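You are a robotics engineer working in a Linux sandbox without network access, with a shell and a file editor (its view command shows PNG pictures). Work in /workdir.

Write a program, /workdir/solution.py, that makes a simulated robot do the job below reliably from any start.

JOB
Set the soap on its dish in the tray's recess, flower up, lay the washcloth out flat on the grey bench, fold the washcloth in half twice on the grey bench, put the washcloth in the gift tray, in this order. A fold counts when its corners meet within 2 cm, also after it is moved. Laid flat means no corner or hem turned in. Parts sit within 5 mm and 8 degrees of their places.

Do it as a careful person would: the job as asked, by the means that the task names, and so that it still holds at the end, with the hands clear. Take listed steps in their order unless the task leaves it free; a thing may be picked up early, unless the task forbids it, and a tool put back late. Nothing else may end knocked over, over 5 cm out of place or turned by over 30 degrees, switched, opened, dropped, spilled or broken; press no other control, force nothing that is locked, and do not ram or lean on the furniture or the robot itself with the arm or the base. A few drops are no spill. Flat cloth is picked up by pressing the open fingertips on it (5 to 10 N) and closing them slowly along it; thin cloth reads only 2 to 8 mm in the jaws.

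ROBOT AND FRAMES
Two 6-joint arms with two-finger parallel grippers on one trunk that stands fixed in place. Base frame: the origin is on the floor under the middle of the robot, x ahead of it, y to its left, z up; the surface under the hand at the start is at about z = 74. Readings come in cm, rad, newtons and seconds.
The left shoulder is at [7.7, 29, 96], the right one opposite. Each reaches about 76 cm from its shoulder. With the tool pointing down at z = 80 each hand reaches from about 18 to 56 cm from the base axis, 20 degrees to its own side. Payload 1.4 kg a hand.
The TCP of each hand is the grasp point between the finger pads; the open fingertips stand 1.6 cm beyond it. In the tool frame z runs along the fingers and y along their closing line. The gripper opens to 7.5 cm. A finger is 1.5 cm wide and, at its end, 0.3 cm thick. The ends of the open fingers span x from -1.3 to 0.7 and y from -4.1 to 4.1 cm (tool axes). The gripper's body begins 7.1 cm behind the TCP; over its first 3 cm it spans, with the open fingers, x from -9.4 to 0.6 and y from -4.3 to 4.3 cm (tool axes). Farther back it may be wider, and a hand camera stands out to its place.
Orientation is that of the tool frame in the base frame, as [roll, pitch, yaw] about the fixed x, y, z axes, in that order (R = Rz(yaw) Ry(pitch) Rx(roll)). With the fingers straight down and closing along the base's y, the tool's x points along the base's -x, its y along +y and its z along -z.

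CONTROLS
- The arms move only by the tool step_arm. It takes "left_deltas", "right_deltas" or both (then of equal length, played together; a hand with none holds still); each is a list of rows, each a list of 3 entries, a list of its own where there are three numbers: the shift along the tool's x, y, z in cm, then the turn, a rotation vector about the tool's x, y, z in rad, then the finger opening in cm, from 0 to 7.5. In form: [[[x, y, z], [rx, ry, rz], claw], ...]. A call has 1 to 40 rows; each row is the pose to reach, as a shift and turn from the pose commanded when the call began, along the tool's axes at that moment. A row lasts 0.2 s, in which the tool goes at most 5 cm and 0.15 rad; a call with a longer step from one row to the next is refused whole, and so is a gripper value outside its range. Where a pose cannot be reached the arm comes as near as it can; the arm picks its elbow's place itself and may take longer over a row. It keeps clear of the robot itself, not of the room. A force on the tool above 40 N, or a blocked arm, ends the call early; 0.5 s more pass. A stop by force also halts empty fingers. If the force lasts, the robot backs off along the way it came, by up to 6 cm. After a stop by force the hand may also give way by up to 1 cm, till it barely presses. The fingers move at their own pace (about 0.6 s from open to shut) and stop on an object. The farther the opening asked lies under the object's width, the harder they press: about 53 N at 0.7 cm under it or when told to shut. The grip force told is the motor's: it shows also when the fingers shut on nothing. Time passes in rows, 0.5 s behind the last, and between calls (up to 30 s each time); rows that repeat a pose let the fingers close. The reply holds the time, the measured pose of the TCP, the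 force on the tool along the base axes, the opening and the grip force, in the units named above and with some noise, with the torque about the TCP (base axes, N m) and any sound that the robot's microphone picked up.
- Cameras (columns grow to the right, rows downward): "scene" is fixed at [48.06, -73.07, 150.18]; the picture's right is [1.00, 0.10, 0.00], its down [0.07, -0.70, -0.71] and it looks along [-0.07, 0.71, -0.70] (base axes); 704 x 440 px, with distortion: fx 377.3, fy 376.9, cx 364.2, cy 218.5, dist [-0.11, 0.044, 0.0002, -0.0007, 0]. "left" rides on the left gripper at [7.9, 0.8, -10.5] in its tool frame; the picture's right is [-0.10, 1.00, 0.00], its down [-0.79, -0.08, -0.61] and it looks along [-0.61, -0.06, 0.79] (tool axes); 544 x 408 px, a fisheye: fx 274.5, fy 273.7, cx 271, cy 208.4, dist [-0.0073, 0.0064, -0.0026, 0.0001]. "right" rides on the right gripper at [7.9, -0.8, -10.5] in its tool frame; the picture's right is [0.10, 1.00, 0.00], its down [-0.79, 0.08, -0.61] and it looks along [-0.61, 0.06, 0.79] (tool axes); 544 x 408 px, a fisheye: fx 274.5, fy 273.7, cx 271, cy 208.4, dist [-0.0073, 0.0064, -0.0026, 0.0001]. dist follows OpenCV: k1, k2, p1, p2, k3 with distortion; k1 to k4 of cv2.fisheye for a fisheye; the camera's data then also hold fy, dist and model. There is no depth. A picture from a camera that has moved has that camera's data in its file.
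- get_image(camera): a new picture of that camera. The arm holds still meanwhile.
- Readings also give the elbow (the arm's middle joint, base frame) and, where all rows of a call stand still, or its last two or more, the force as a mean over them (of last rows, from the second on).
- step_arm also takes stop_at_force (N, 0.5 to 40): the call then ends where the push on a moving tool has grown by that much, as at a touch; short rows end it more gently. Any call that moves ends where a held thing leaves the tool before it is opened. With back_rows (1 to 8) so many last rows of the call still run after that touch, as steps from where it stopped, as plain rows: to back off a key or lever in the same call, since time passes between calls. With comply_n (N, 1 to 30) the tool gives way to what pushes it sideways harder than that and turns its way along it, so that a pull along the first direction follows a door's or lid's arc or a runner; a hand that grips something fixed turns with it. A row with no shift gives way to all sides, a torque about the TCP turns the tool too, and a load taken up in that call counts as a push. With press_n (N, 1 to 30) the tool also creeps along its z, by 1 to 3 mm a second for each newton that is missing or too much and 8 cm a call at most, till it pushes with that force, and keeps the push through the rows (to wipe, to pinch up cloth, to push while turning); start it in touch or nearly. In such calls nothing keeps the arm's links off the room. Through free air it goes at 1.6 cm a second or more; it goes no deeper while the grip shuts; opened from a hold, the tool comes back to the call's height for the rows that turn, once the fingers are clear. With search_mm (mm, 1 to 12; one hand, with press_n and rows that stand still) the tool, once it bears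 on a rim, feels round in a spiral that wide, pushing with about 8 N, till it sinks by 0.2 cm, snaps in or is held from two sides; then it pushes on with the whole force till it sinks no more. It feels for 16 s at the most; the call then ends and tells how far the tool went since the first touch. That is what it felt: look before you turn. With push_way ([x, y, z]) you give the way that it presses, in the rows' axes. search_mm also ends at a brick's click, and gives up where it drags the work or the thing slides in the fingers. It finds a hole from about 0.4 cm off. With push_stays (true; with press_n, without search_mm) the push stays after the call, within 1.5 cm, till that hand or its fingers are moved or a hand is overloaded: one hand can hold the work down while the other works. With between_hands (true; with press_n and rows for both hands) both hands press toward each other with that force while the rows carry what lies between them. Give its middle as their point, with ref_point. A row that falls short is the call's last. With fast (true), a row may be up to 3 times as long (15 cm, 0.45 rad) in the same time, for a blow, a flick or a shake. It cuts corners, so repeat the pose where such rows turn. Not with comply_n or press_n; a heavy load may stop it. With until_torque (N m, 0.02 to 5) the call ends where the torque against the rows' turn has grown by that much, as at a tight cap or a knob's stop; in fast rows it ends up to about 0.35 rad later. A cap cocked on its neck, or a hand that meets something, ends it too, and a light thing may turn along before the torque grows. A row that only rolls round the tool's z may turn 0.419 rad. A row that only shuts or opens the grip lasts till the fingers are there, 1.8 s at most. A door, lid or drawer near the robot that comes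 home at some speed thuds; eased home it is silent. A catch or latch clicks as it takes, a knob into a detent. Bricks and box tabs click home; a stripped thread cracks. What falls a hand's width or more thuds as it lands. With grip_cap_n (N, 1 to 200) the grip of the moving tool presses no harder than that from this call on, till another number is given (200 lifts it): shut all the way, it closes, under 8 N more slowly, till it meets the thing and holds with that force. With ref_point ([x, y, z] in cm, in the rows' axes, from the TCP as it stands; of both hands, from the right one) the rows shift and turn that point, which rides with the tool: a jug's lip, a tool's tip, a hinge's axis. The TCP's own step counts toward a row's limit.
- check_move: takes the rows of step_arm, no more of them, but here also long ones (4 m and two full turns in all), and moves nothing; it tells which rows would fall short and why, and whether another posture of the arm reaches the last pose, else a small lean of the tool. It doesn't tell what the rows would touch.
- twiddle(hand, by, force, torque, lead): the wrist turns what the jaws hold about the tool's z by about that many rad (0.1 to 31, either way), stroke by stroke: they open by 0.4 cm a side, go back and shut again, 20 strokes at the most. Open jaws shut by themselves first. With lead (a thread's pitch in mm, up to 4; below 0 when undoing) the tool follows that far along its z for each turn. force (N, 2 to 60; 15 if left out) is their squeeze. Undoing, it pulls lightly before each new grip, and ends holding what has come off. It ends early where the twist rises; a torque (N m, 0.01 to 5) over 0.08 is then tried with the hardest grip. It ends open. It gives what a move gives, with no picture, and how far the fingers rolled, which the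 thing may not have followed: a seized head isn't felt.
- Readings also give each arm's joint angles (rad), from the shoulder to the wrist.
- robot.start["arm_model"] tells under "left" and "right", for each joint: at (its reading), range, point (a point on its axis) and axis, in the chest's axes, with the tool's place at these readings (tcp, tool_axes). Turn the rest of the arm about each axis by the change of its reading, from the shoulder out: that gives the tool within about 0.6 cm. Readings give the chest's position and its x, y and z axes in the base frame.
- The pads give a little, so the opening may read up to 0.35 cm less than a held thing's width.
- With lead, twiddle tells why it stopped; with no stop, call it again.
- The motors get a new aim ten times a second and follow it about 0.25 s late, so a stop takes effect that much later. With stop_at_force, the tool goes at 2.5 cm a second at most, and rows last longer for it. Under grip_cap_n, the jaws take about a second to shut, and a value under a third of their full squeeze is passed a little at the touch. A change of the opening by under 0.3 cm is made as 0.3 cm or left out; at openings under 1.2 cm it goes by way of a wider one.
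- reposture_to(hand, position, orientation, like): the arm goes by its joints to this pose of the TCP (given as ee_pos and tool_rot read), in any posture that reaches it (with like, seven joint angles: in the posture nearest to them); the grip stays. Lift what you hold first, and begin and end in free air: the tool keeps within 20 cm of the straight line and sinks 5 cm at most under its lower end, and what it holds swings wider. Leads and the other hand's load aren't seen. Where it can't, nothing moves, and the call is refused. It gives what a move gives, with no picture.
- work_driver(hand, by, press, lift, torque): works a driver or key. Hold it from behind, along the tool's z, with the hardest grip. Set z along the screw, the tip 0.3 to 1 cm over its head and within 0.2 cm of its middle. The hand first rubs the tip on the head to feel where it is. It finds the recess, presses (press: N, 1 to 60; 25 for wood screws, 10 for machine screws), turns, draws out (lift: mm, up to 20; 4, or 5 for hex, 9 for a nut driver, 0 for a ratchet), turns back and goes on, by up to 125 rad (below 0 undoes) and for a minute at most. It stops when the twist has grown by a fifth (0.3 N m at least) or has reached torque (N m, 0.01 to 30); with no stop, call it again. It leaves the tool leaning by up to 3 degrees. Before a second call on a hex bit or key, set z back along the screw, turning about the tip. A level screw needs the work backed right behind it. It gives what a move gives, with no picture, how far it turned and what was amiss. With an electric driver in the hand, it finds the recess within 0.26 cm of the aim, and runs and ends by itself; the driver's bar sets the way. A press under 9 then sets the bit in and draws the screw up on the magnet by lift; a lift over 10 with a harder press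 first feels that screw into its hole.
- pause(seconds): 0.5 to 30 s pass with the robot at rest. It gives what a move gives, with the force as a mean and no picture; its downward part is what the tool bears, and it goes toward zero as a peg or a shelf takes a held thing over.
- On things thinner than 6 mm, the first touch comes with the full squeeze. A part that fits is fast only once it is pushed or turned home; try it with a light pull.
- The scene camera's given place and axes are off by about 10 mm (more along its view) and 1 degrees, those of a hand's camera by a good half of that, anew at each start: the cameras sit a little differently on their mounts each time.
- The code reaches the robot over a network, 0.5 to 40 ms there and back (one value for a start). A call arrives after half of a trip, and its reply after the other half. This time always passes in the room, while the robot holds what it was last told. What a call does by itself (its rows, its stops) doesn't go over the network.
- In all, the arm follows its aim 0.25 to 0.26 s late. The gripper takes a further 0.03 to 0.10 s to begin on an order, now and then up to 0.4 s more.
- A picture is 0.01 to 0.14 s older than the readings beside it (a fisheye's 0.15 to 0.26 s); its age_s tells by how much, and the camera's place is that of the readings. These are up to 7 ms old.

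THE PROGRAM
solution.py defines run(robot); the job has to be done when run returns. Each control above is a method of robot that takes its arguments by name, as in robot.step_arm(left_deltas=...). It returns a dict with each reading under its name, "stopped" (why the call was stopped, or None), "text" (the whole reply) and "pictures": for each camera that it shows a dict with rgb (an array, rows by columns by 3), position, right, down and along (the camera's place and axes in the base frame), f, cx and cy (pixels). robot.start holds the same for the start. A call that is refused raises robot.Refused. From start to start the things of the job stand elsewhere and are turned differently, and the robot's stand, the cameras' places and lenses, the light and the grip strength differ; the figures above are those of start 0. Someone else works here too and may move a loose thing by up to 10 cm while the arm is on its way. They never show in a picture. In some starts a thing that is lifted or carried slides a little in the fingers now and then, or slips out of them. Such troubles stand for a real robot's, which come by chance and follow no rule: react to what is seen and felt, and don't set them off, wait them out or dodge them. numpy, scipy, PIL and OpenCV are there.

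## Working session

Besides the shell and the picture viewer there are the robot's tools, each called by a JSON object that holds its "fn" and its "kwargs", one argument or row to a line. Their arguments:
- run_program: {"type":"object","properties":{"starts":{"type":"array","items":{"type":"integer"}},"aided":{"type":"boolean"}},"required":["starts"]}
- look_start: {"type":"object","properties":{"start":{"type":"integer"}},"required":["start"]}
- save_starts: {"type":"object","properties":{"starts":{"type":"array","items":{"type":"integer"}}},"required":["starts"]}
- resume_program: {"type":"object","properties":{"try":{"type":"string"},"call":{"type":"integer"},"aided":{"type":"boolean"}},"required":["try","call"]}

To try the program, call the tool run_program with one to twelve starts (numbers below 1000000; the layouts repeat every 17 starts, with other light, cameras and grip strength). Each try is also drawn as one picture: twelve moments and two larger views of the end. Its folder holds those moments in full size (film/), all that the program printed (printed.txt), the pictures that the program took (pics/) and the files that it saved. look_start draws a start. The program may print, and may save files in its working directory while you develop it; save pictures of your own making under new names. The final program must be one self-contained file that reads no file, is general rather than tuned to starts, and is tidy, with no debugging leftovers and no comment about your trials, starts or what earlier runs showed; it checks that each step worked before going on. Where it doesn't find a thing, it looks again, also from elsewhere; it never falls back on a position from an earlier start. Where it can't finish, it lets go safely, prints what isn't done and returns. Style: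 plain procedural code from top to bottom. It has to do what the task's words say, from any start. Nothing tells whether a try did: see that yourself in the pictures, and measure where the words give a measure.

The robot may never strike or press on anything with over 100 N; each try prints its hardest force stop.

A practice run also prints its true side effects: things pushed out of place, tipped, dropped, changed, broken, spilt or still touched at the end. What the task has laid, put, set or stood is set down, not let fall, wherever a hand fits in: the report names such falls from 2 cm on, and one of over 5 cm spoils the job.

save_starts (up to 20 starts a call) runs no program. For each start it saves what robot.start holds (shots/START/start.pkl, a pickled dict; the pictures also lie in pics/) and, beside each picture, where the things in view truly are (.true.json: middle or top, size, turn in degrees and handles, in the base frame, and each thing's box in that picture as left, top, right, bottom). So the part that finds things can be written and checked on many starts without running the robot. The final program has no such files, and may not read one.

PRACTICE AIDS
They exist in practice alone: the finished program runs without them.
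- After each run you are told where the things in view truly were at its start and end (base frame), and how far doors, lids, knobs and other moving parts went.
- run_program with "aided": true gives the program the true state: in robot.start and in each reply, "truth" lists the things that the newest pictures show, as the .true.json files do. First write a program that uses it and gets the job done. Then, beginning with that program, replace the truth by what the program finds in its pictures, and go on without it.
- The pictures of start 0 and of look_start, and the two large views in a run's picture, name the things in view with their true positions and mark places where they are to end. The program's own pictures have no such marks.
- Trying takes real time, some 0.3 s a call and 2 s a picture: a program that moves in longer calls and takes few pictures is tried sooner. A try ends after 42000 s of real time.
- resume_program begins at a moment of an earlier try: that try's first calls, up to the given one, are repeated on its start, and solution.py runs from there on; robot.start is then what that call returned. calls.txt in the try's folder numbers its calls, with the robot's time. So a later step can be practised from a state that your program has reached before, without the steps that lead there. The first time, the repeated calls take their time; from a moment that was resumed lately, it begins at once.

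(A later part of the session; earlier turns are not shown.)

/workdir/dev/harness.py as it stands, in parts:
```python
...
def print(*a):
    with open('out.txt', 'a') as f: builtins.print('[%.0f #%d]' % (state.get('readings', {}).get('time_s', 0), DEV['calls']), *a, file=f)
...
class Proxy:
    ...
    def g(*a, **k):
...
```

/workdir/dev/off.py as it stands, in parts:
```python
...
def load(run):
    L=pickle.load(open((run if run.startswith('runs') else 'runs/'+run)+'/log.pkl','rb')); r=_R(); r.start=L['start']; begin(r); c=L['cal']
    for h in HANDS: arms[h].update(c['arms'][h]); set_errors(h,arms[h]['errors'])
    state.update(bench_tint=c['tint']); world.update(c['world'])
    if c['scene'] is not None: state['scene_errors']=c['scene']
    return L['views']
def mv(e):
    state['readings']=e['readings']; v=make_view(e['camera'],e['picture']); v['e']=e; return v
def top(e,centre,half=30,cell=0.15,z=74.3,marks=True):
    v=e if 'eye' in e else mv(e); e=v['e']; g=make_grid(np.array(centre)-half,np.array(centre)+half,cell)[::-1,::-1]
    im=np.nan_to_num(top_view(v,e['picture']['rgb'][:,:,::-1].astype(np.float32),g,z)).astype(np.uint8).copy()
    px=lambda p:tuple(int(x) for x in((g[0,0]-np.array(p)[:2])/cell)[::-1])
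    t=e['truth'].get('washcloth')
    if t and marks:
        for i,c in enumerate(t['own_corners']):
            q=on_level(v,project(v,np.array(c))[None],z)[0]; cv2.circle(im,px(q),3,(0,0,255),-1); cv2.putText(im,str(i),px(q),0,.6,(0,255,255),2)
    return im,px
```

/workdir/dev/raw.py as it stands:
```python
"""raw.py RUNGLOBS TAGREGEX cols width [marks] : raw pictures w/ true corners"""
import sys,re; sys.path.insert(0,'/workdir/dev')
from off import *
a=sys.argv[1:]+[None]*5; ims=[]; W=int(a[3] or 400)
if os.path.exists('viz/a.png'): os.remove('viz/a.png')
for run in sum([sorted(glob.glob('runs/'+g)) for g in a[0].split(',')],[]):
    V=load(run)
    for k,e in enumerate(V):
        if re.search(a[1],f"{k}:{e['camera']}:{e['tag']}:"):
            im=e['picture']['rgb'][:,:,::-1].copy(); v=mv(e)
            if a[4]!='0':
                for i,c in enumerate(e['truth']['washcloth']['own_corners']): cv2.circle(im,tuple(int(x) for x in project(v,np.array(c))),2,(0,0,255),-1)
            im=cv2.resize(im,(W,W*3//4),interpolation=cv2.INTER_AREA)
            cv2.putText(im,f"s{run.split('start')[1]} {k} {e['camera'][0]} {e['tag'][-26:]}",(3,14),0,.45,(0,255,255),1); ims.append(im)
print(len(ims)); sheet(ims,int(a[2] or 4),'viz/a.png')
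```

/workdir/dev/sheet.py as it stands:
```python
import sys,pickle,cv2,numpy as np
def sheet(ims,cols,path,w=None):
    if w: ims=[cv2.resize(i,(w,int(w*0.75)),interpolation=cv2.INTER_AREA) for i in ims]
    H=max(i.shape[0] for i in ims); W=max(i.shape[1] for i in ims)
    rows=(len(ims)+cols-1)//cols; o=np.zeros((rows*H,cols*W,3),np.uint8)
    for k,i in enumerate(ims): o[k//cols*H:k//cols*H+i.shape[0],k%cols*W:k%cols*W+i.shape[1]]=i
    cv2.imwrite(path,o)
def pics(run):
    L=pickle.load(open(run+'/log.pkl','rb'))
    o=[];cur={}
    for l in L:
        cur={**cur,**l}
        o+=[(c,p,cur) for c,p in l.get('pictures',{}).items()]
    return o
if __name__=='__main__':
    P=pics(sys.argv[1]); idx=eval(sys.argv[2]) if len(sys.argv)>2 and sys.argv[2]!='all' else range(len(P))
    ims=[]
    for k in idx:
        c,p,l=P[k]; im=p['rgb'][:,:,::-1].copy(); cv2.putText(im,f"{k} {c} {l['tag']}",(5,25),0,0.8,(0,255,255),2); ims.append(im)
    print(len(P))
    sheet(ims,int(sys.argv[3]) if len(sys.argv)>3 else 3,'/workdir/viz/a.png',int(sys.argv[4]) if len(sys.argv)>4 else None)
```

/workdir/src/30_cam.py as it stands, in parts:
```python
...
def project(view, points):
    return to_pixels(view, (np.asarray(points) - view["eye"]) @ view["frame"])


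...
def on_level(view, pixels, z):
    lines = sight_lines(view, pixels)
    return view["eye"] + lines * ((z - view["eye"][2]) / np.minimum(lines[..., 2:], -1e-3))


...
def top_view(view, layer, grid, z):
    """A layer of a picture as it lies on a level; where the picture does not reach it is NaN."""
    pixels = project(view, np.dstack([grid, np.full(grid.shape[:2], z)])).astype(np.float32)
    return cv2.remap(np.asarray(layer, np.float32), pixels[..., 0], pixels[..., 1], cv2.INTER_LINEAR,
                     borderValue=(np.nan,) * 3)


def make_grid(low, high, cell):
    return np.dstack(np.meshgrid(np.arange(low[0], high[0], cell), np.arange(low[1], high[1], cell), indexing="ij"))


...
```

View /workdir/viz/a.png

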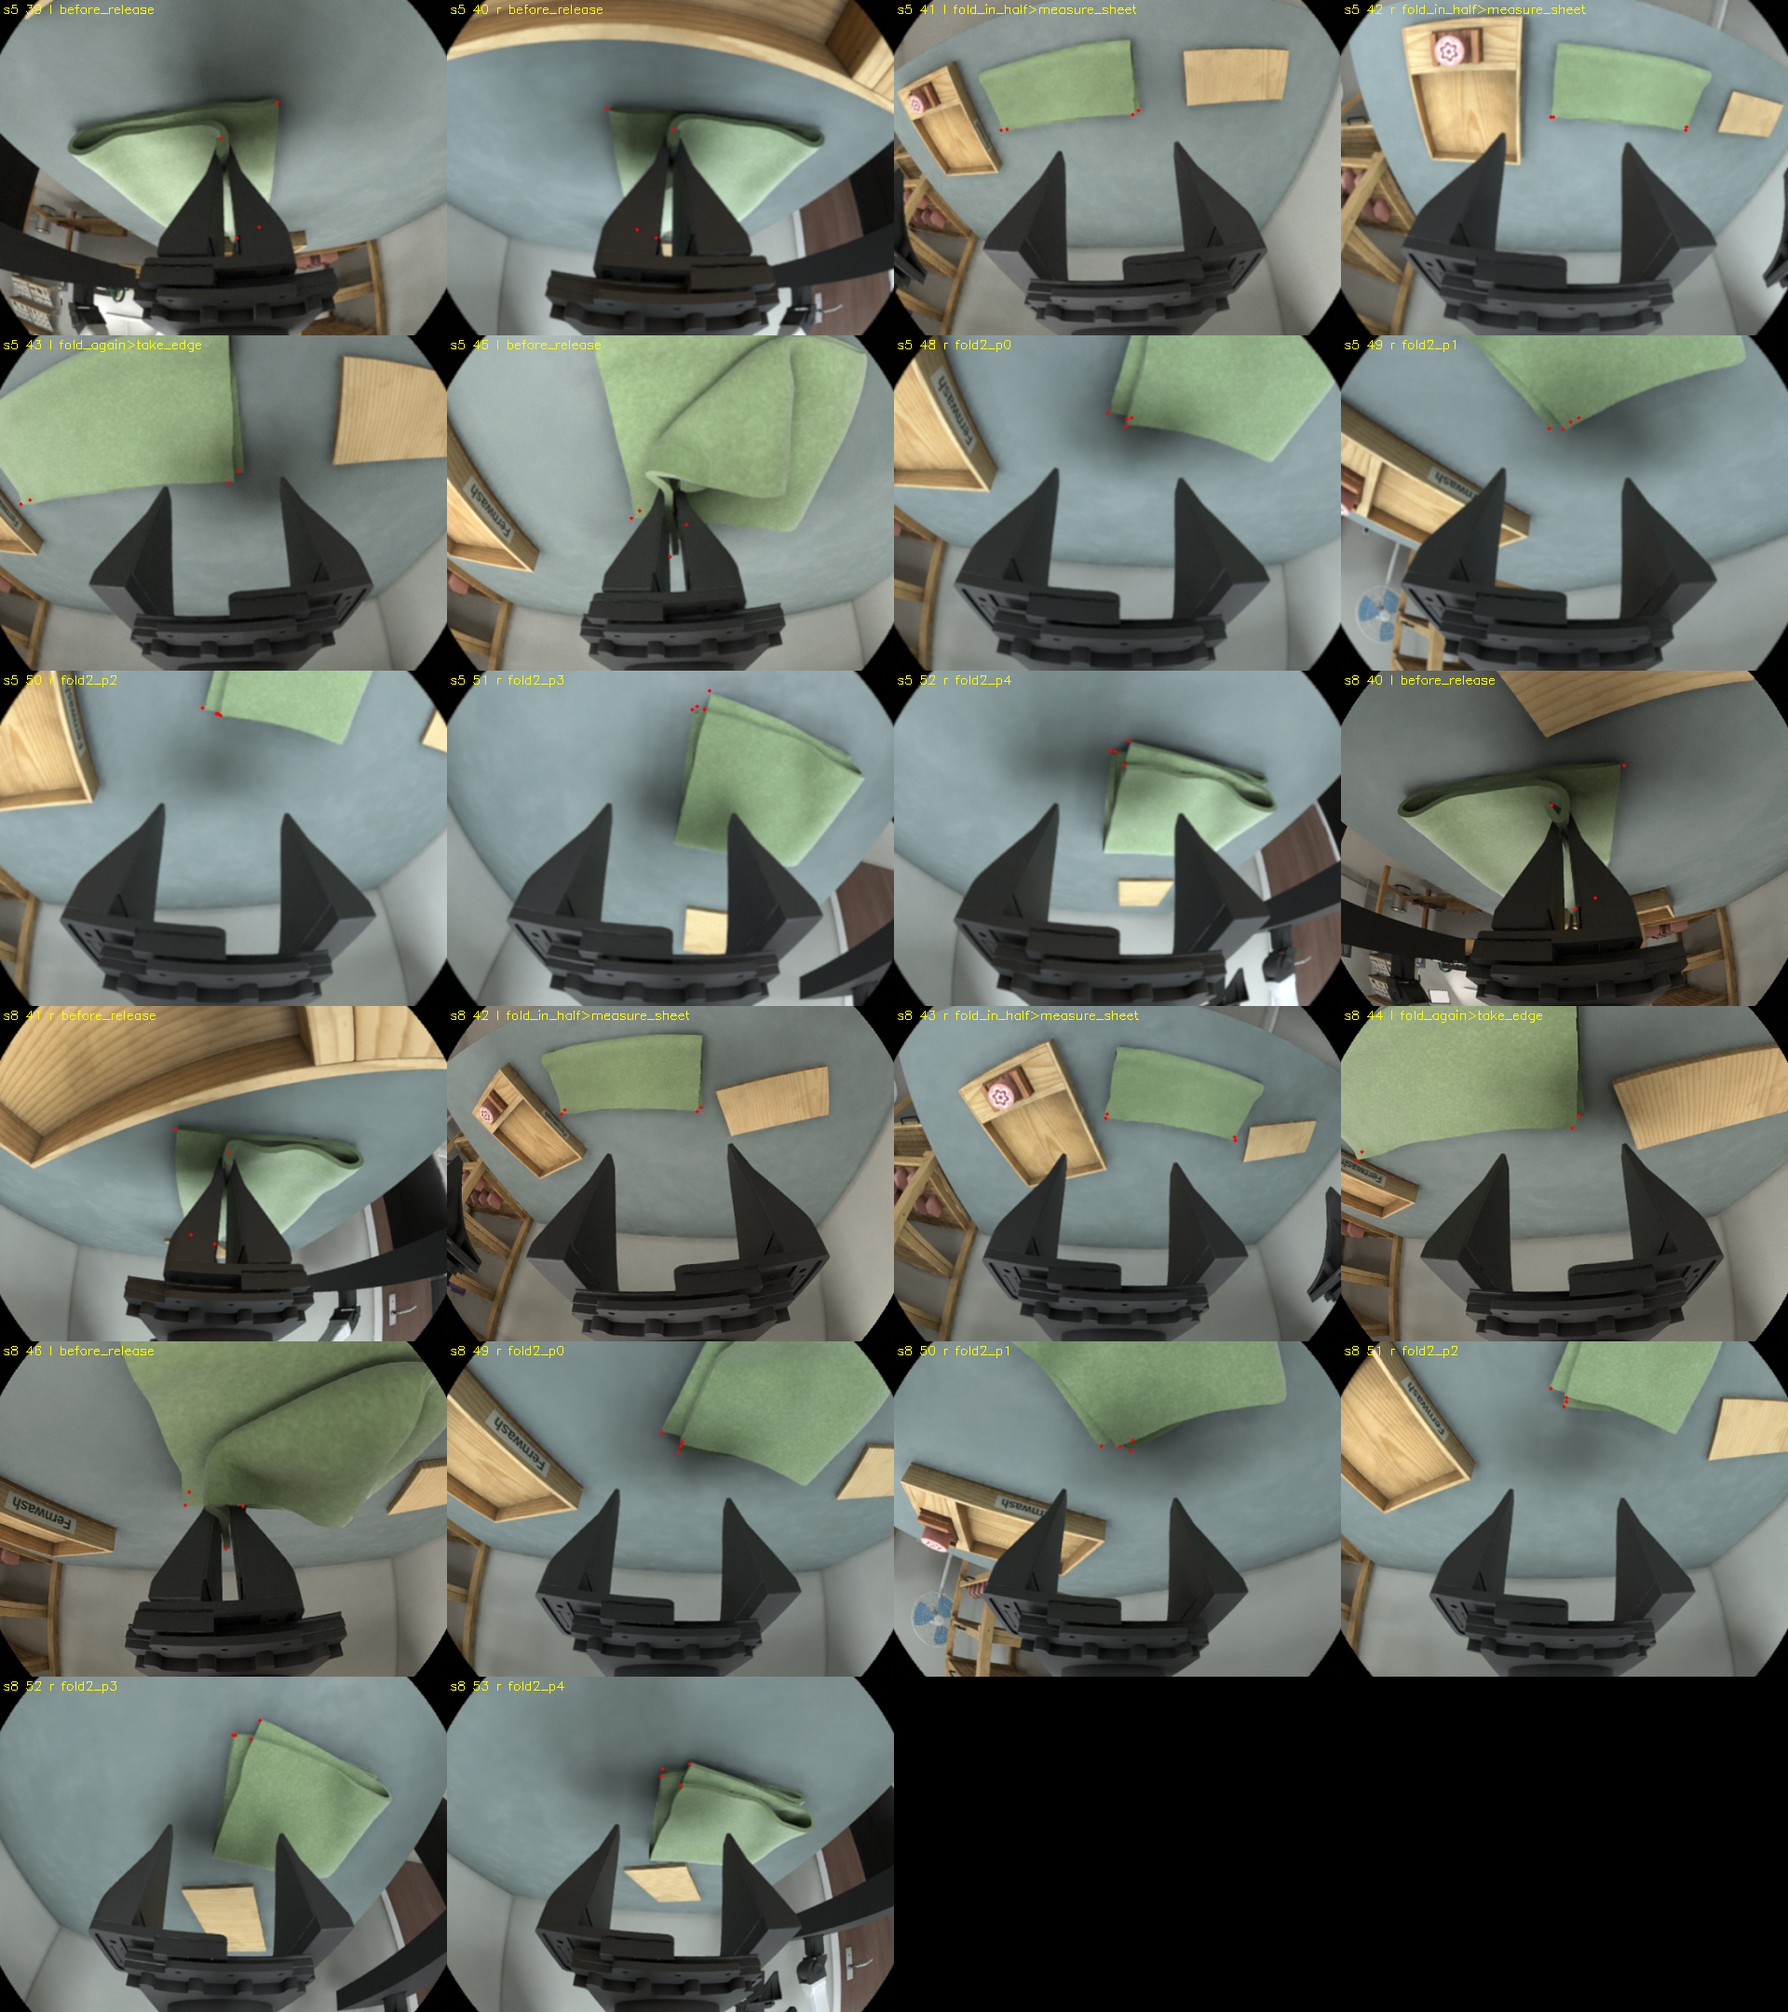

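```bash
cd /workdir
cat > dev/zoom.py <<'E'
import sys,re; sys.path.insert(0,'/workdir/dev')
from off import *
a=sys.argv[1:]+[None]*5; ims=[]; W=int(a[3] or 300)
for run in sum([sorted(glob.glob('runs/'+g)) for g in a[0].split(',')],[]):
    V=load(run)
    for k,e in enumerate(V):
        if re.search(a[1],f"{k}:{e['camera']}:{e['tag']}:"):
            C=np.array(e['truth']['washcloth']['own_corners']); c=C.mean(0)
            v=mv(e); g=make_grid(c[:2]+[-8,-4],c[:2]+[4,8],12/W)[::-1,::-1][:W,:W]
            im=np.nan_to_num(top_view(v,e['picture']['rgb'][:,:,::-1].astype(np.float32),g,c[2])); im=np.clip((im-im.mean())*1.8+128,0,255).astype(np.uint8).copy()
            for i,p in enumerate(C[np.argsort(C[:,2])]):
                q=on_level(v,project(v,p)[None],c[2])[0]; px=tuple(int(x) for x in((g[0,0]-q[:2])/(12/W))[::-1]); cv2.circle(im,px,2,(0,0,255),-1); cv2.putText(im,'ABCD'[i],px,0,.4,(0,255,255),1)
            cv2.putText(im,f"s{run.split('start')[1]} {k} {e['tag'][-26:]}",(3,14),0,.45,(0,255,255),1); ims.append(im)
print(len(ims)); sheet(ims,int(a[2] or 5),'viz/a.png')
E
python3 dev/zoom.py '016_start0,016_start2,016_start5,016_start8' 't9tray_p|t1_p' 5 300
```

```text
29
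```

View /workdir/viz/a.png

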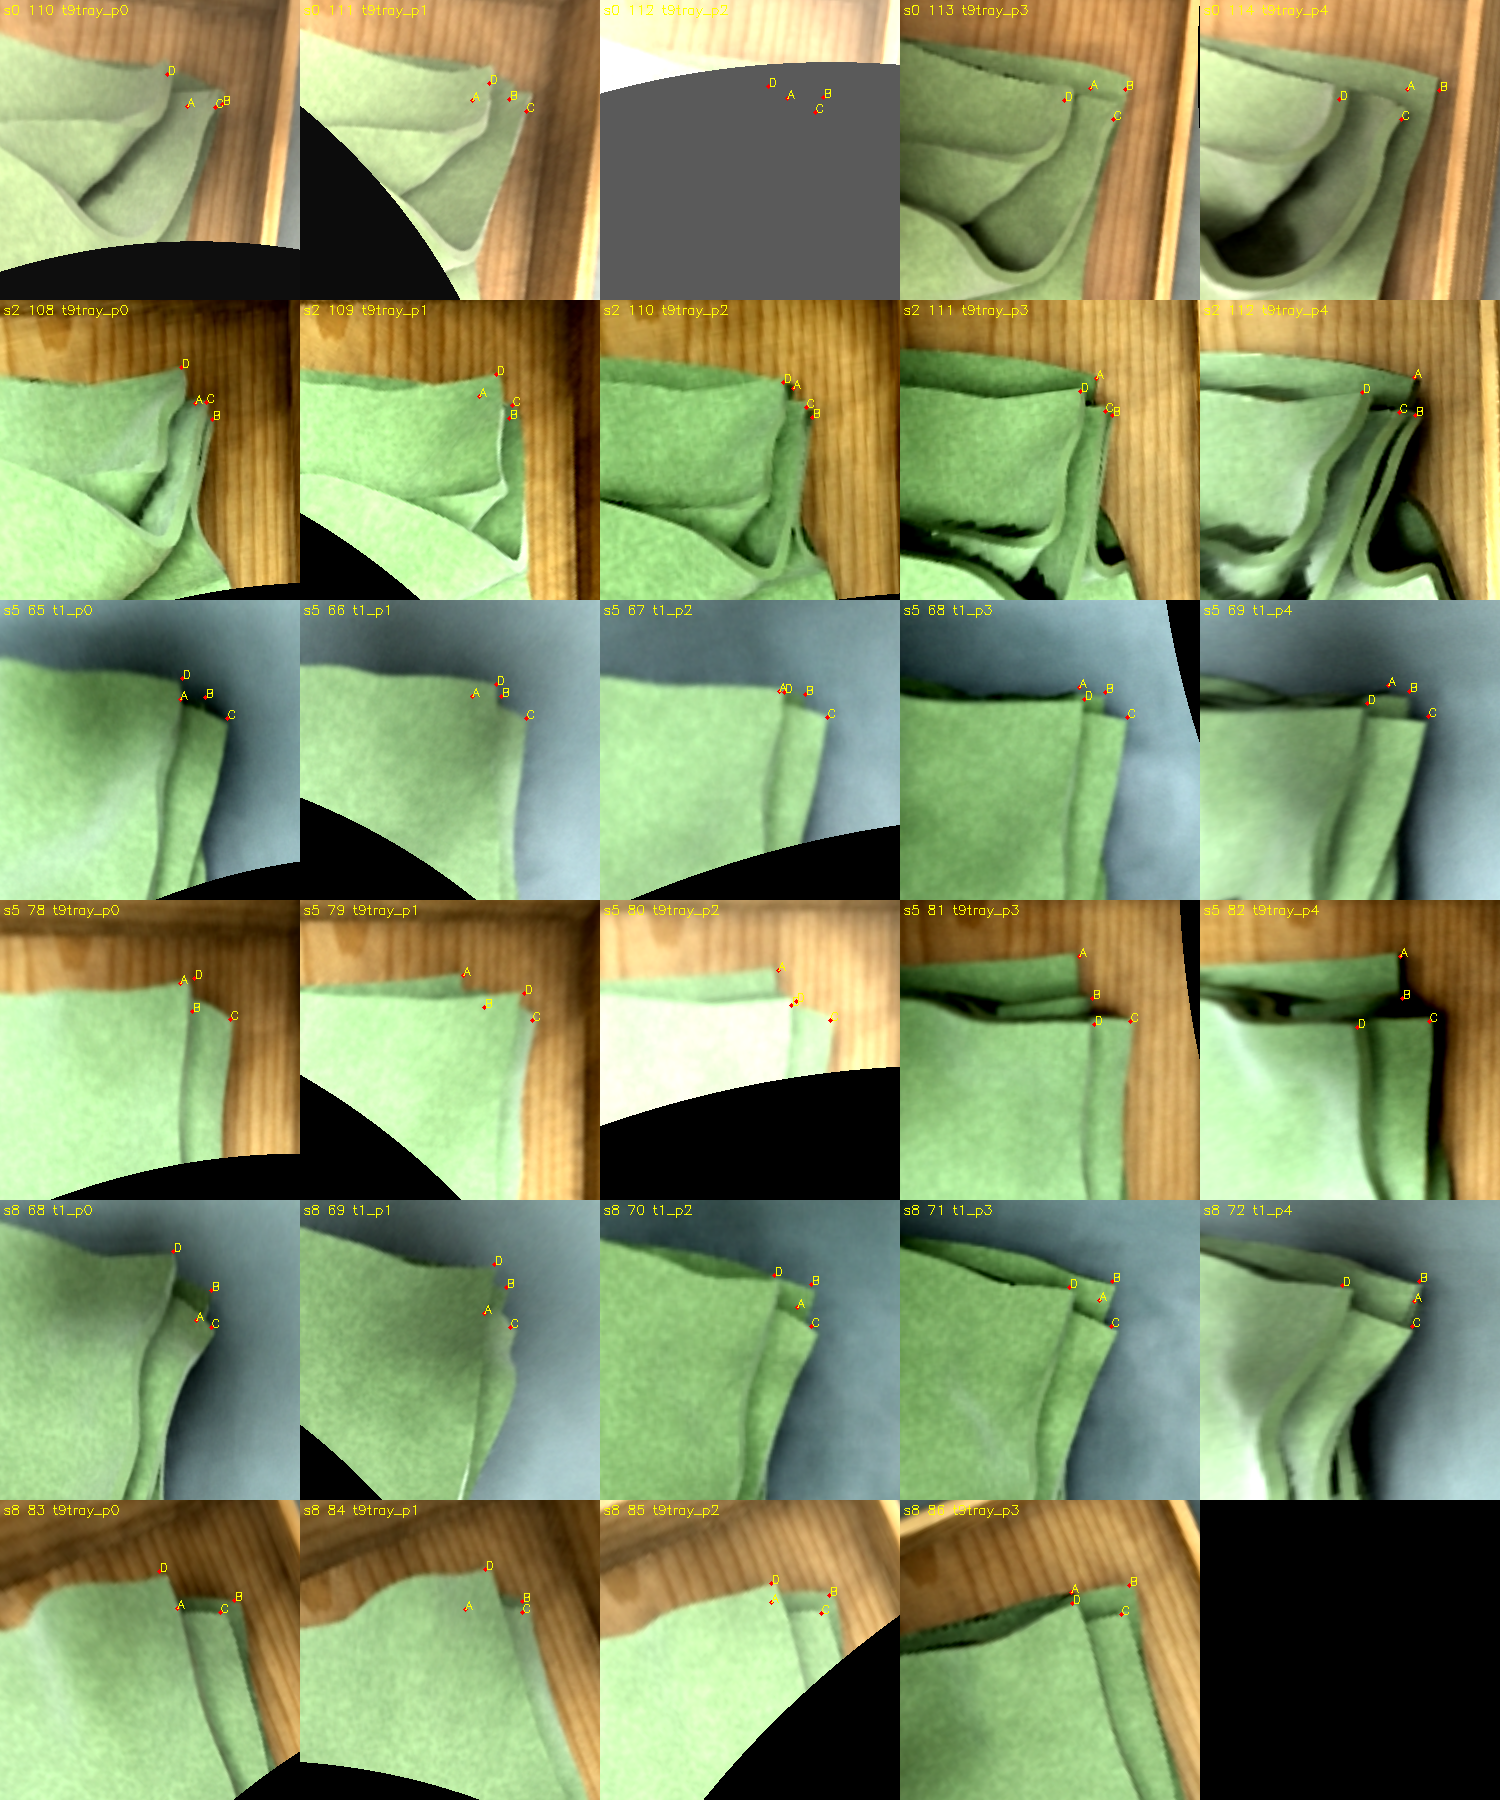

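```bash
cd /workdir && python3 dev/raw.py '016_start0,016_start2,016_start5,016_start8,016_start4' 't9tray_p3|right:hang|right:down|right:after0' 5 380 0
```

```text
14
```

View /workdir/viz/a.png

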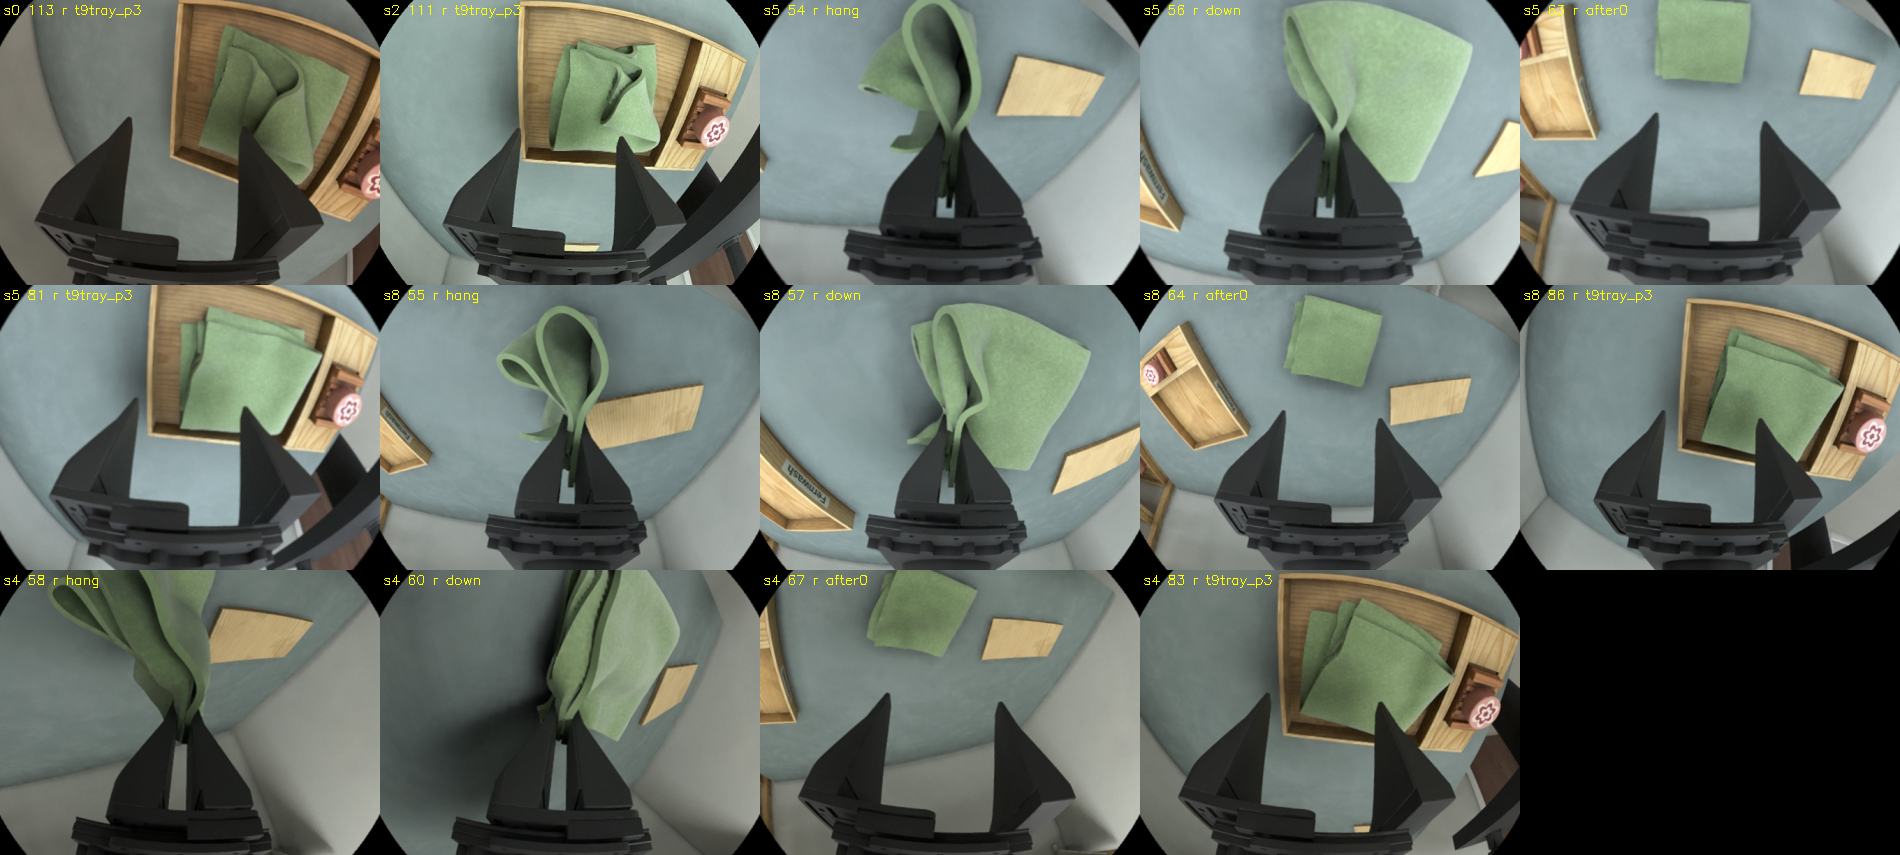

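```bash
cd /workdir && python3 dev/raw.py '016_start0,016_start2,016_start6' 'fold_again>take_edge|fold_again>sight|fold2_p3|left:before_release' 5 380 0
```

```text
21
```

View /workdir/viz/a.png

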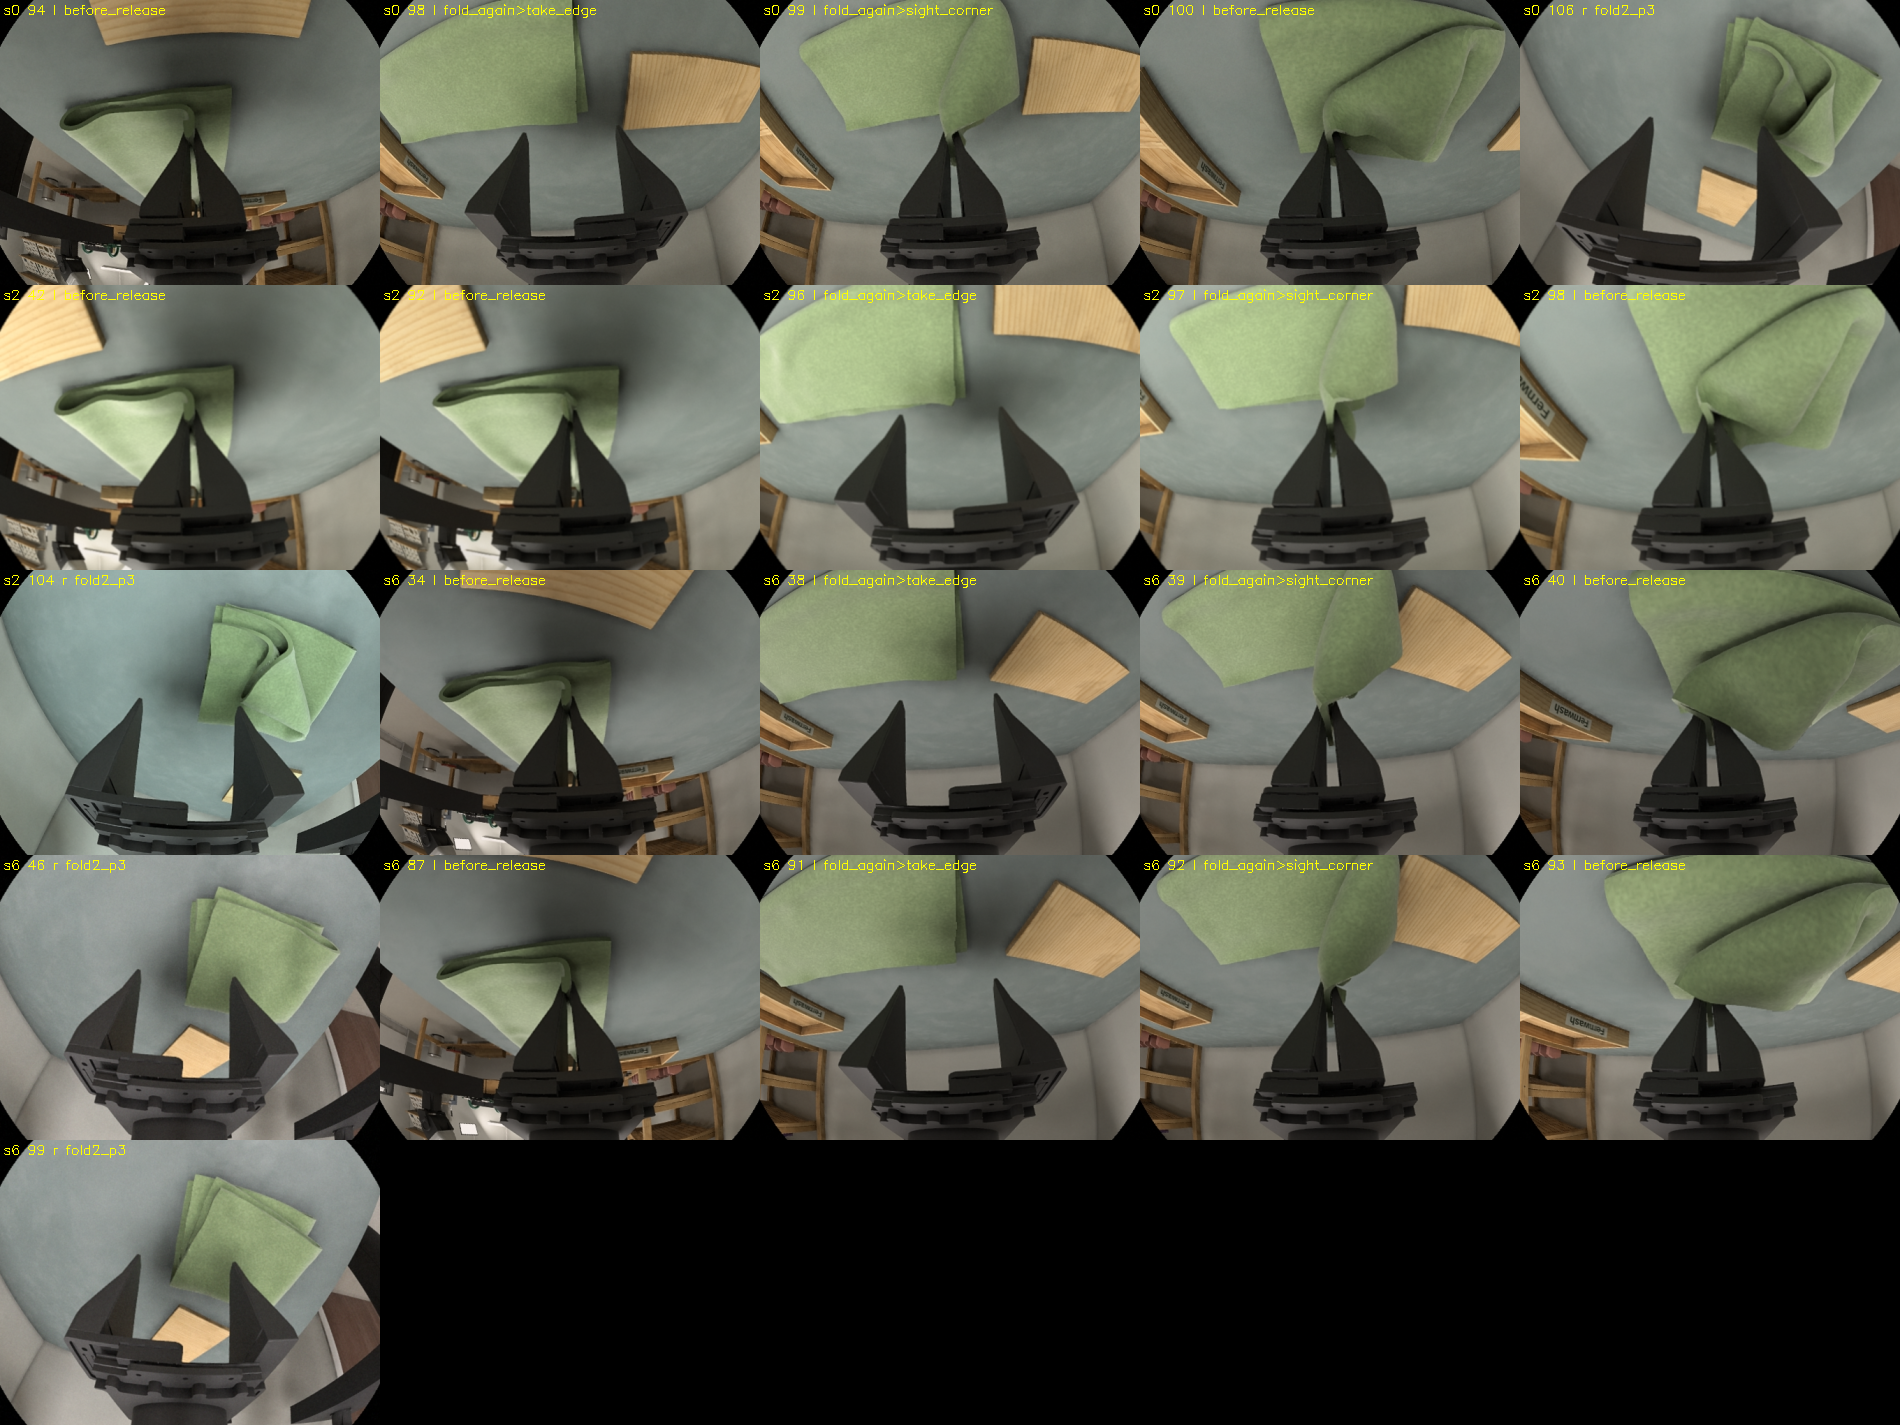

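```bash
cd /workdir && ls && wc -l src/*
```

```text
dev
mont.py
pics
runs
shots
solution.py
src
start0
viz
   53 src/10_head.py
  357 src/20_arm.py
  216 src/30_cam.py
  149 src/40_cal.py
  158 src/45_find.py
  283 src/50_things.py
  140 src/60_cloth.py
  271 src/70_spread.py
  140 src/80_fold.py
 1767 total
```

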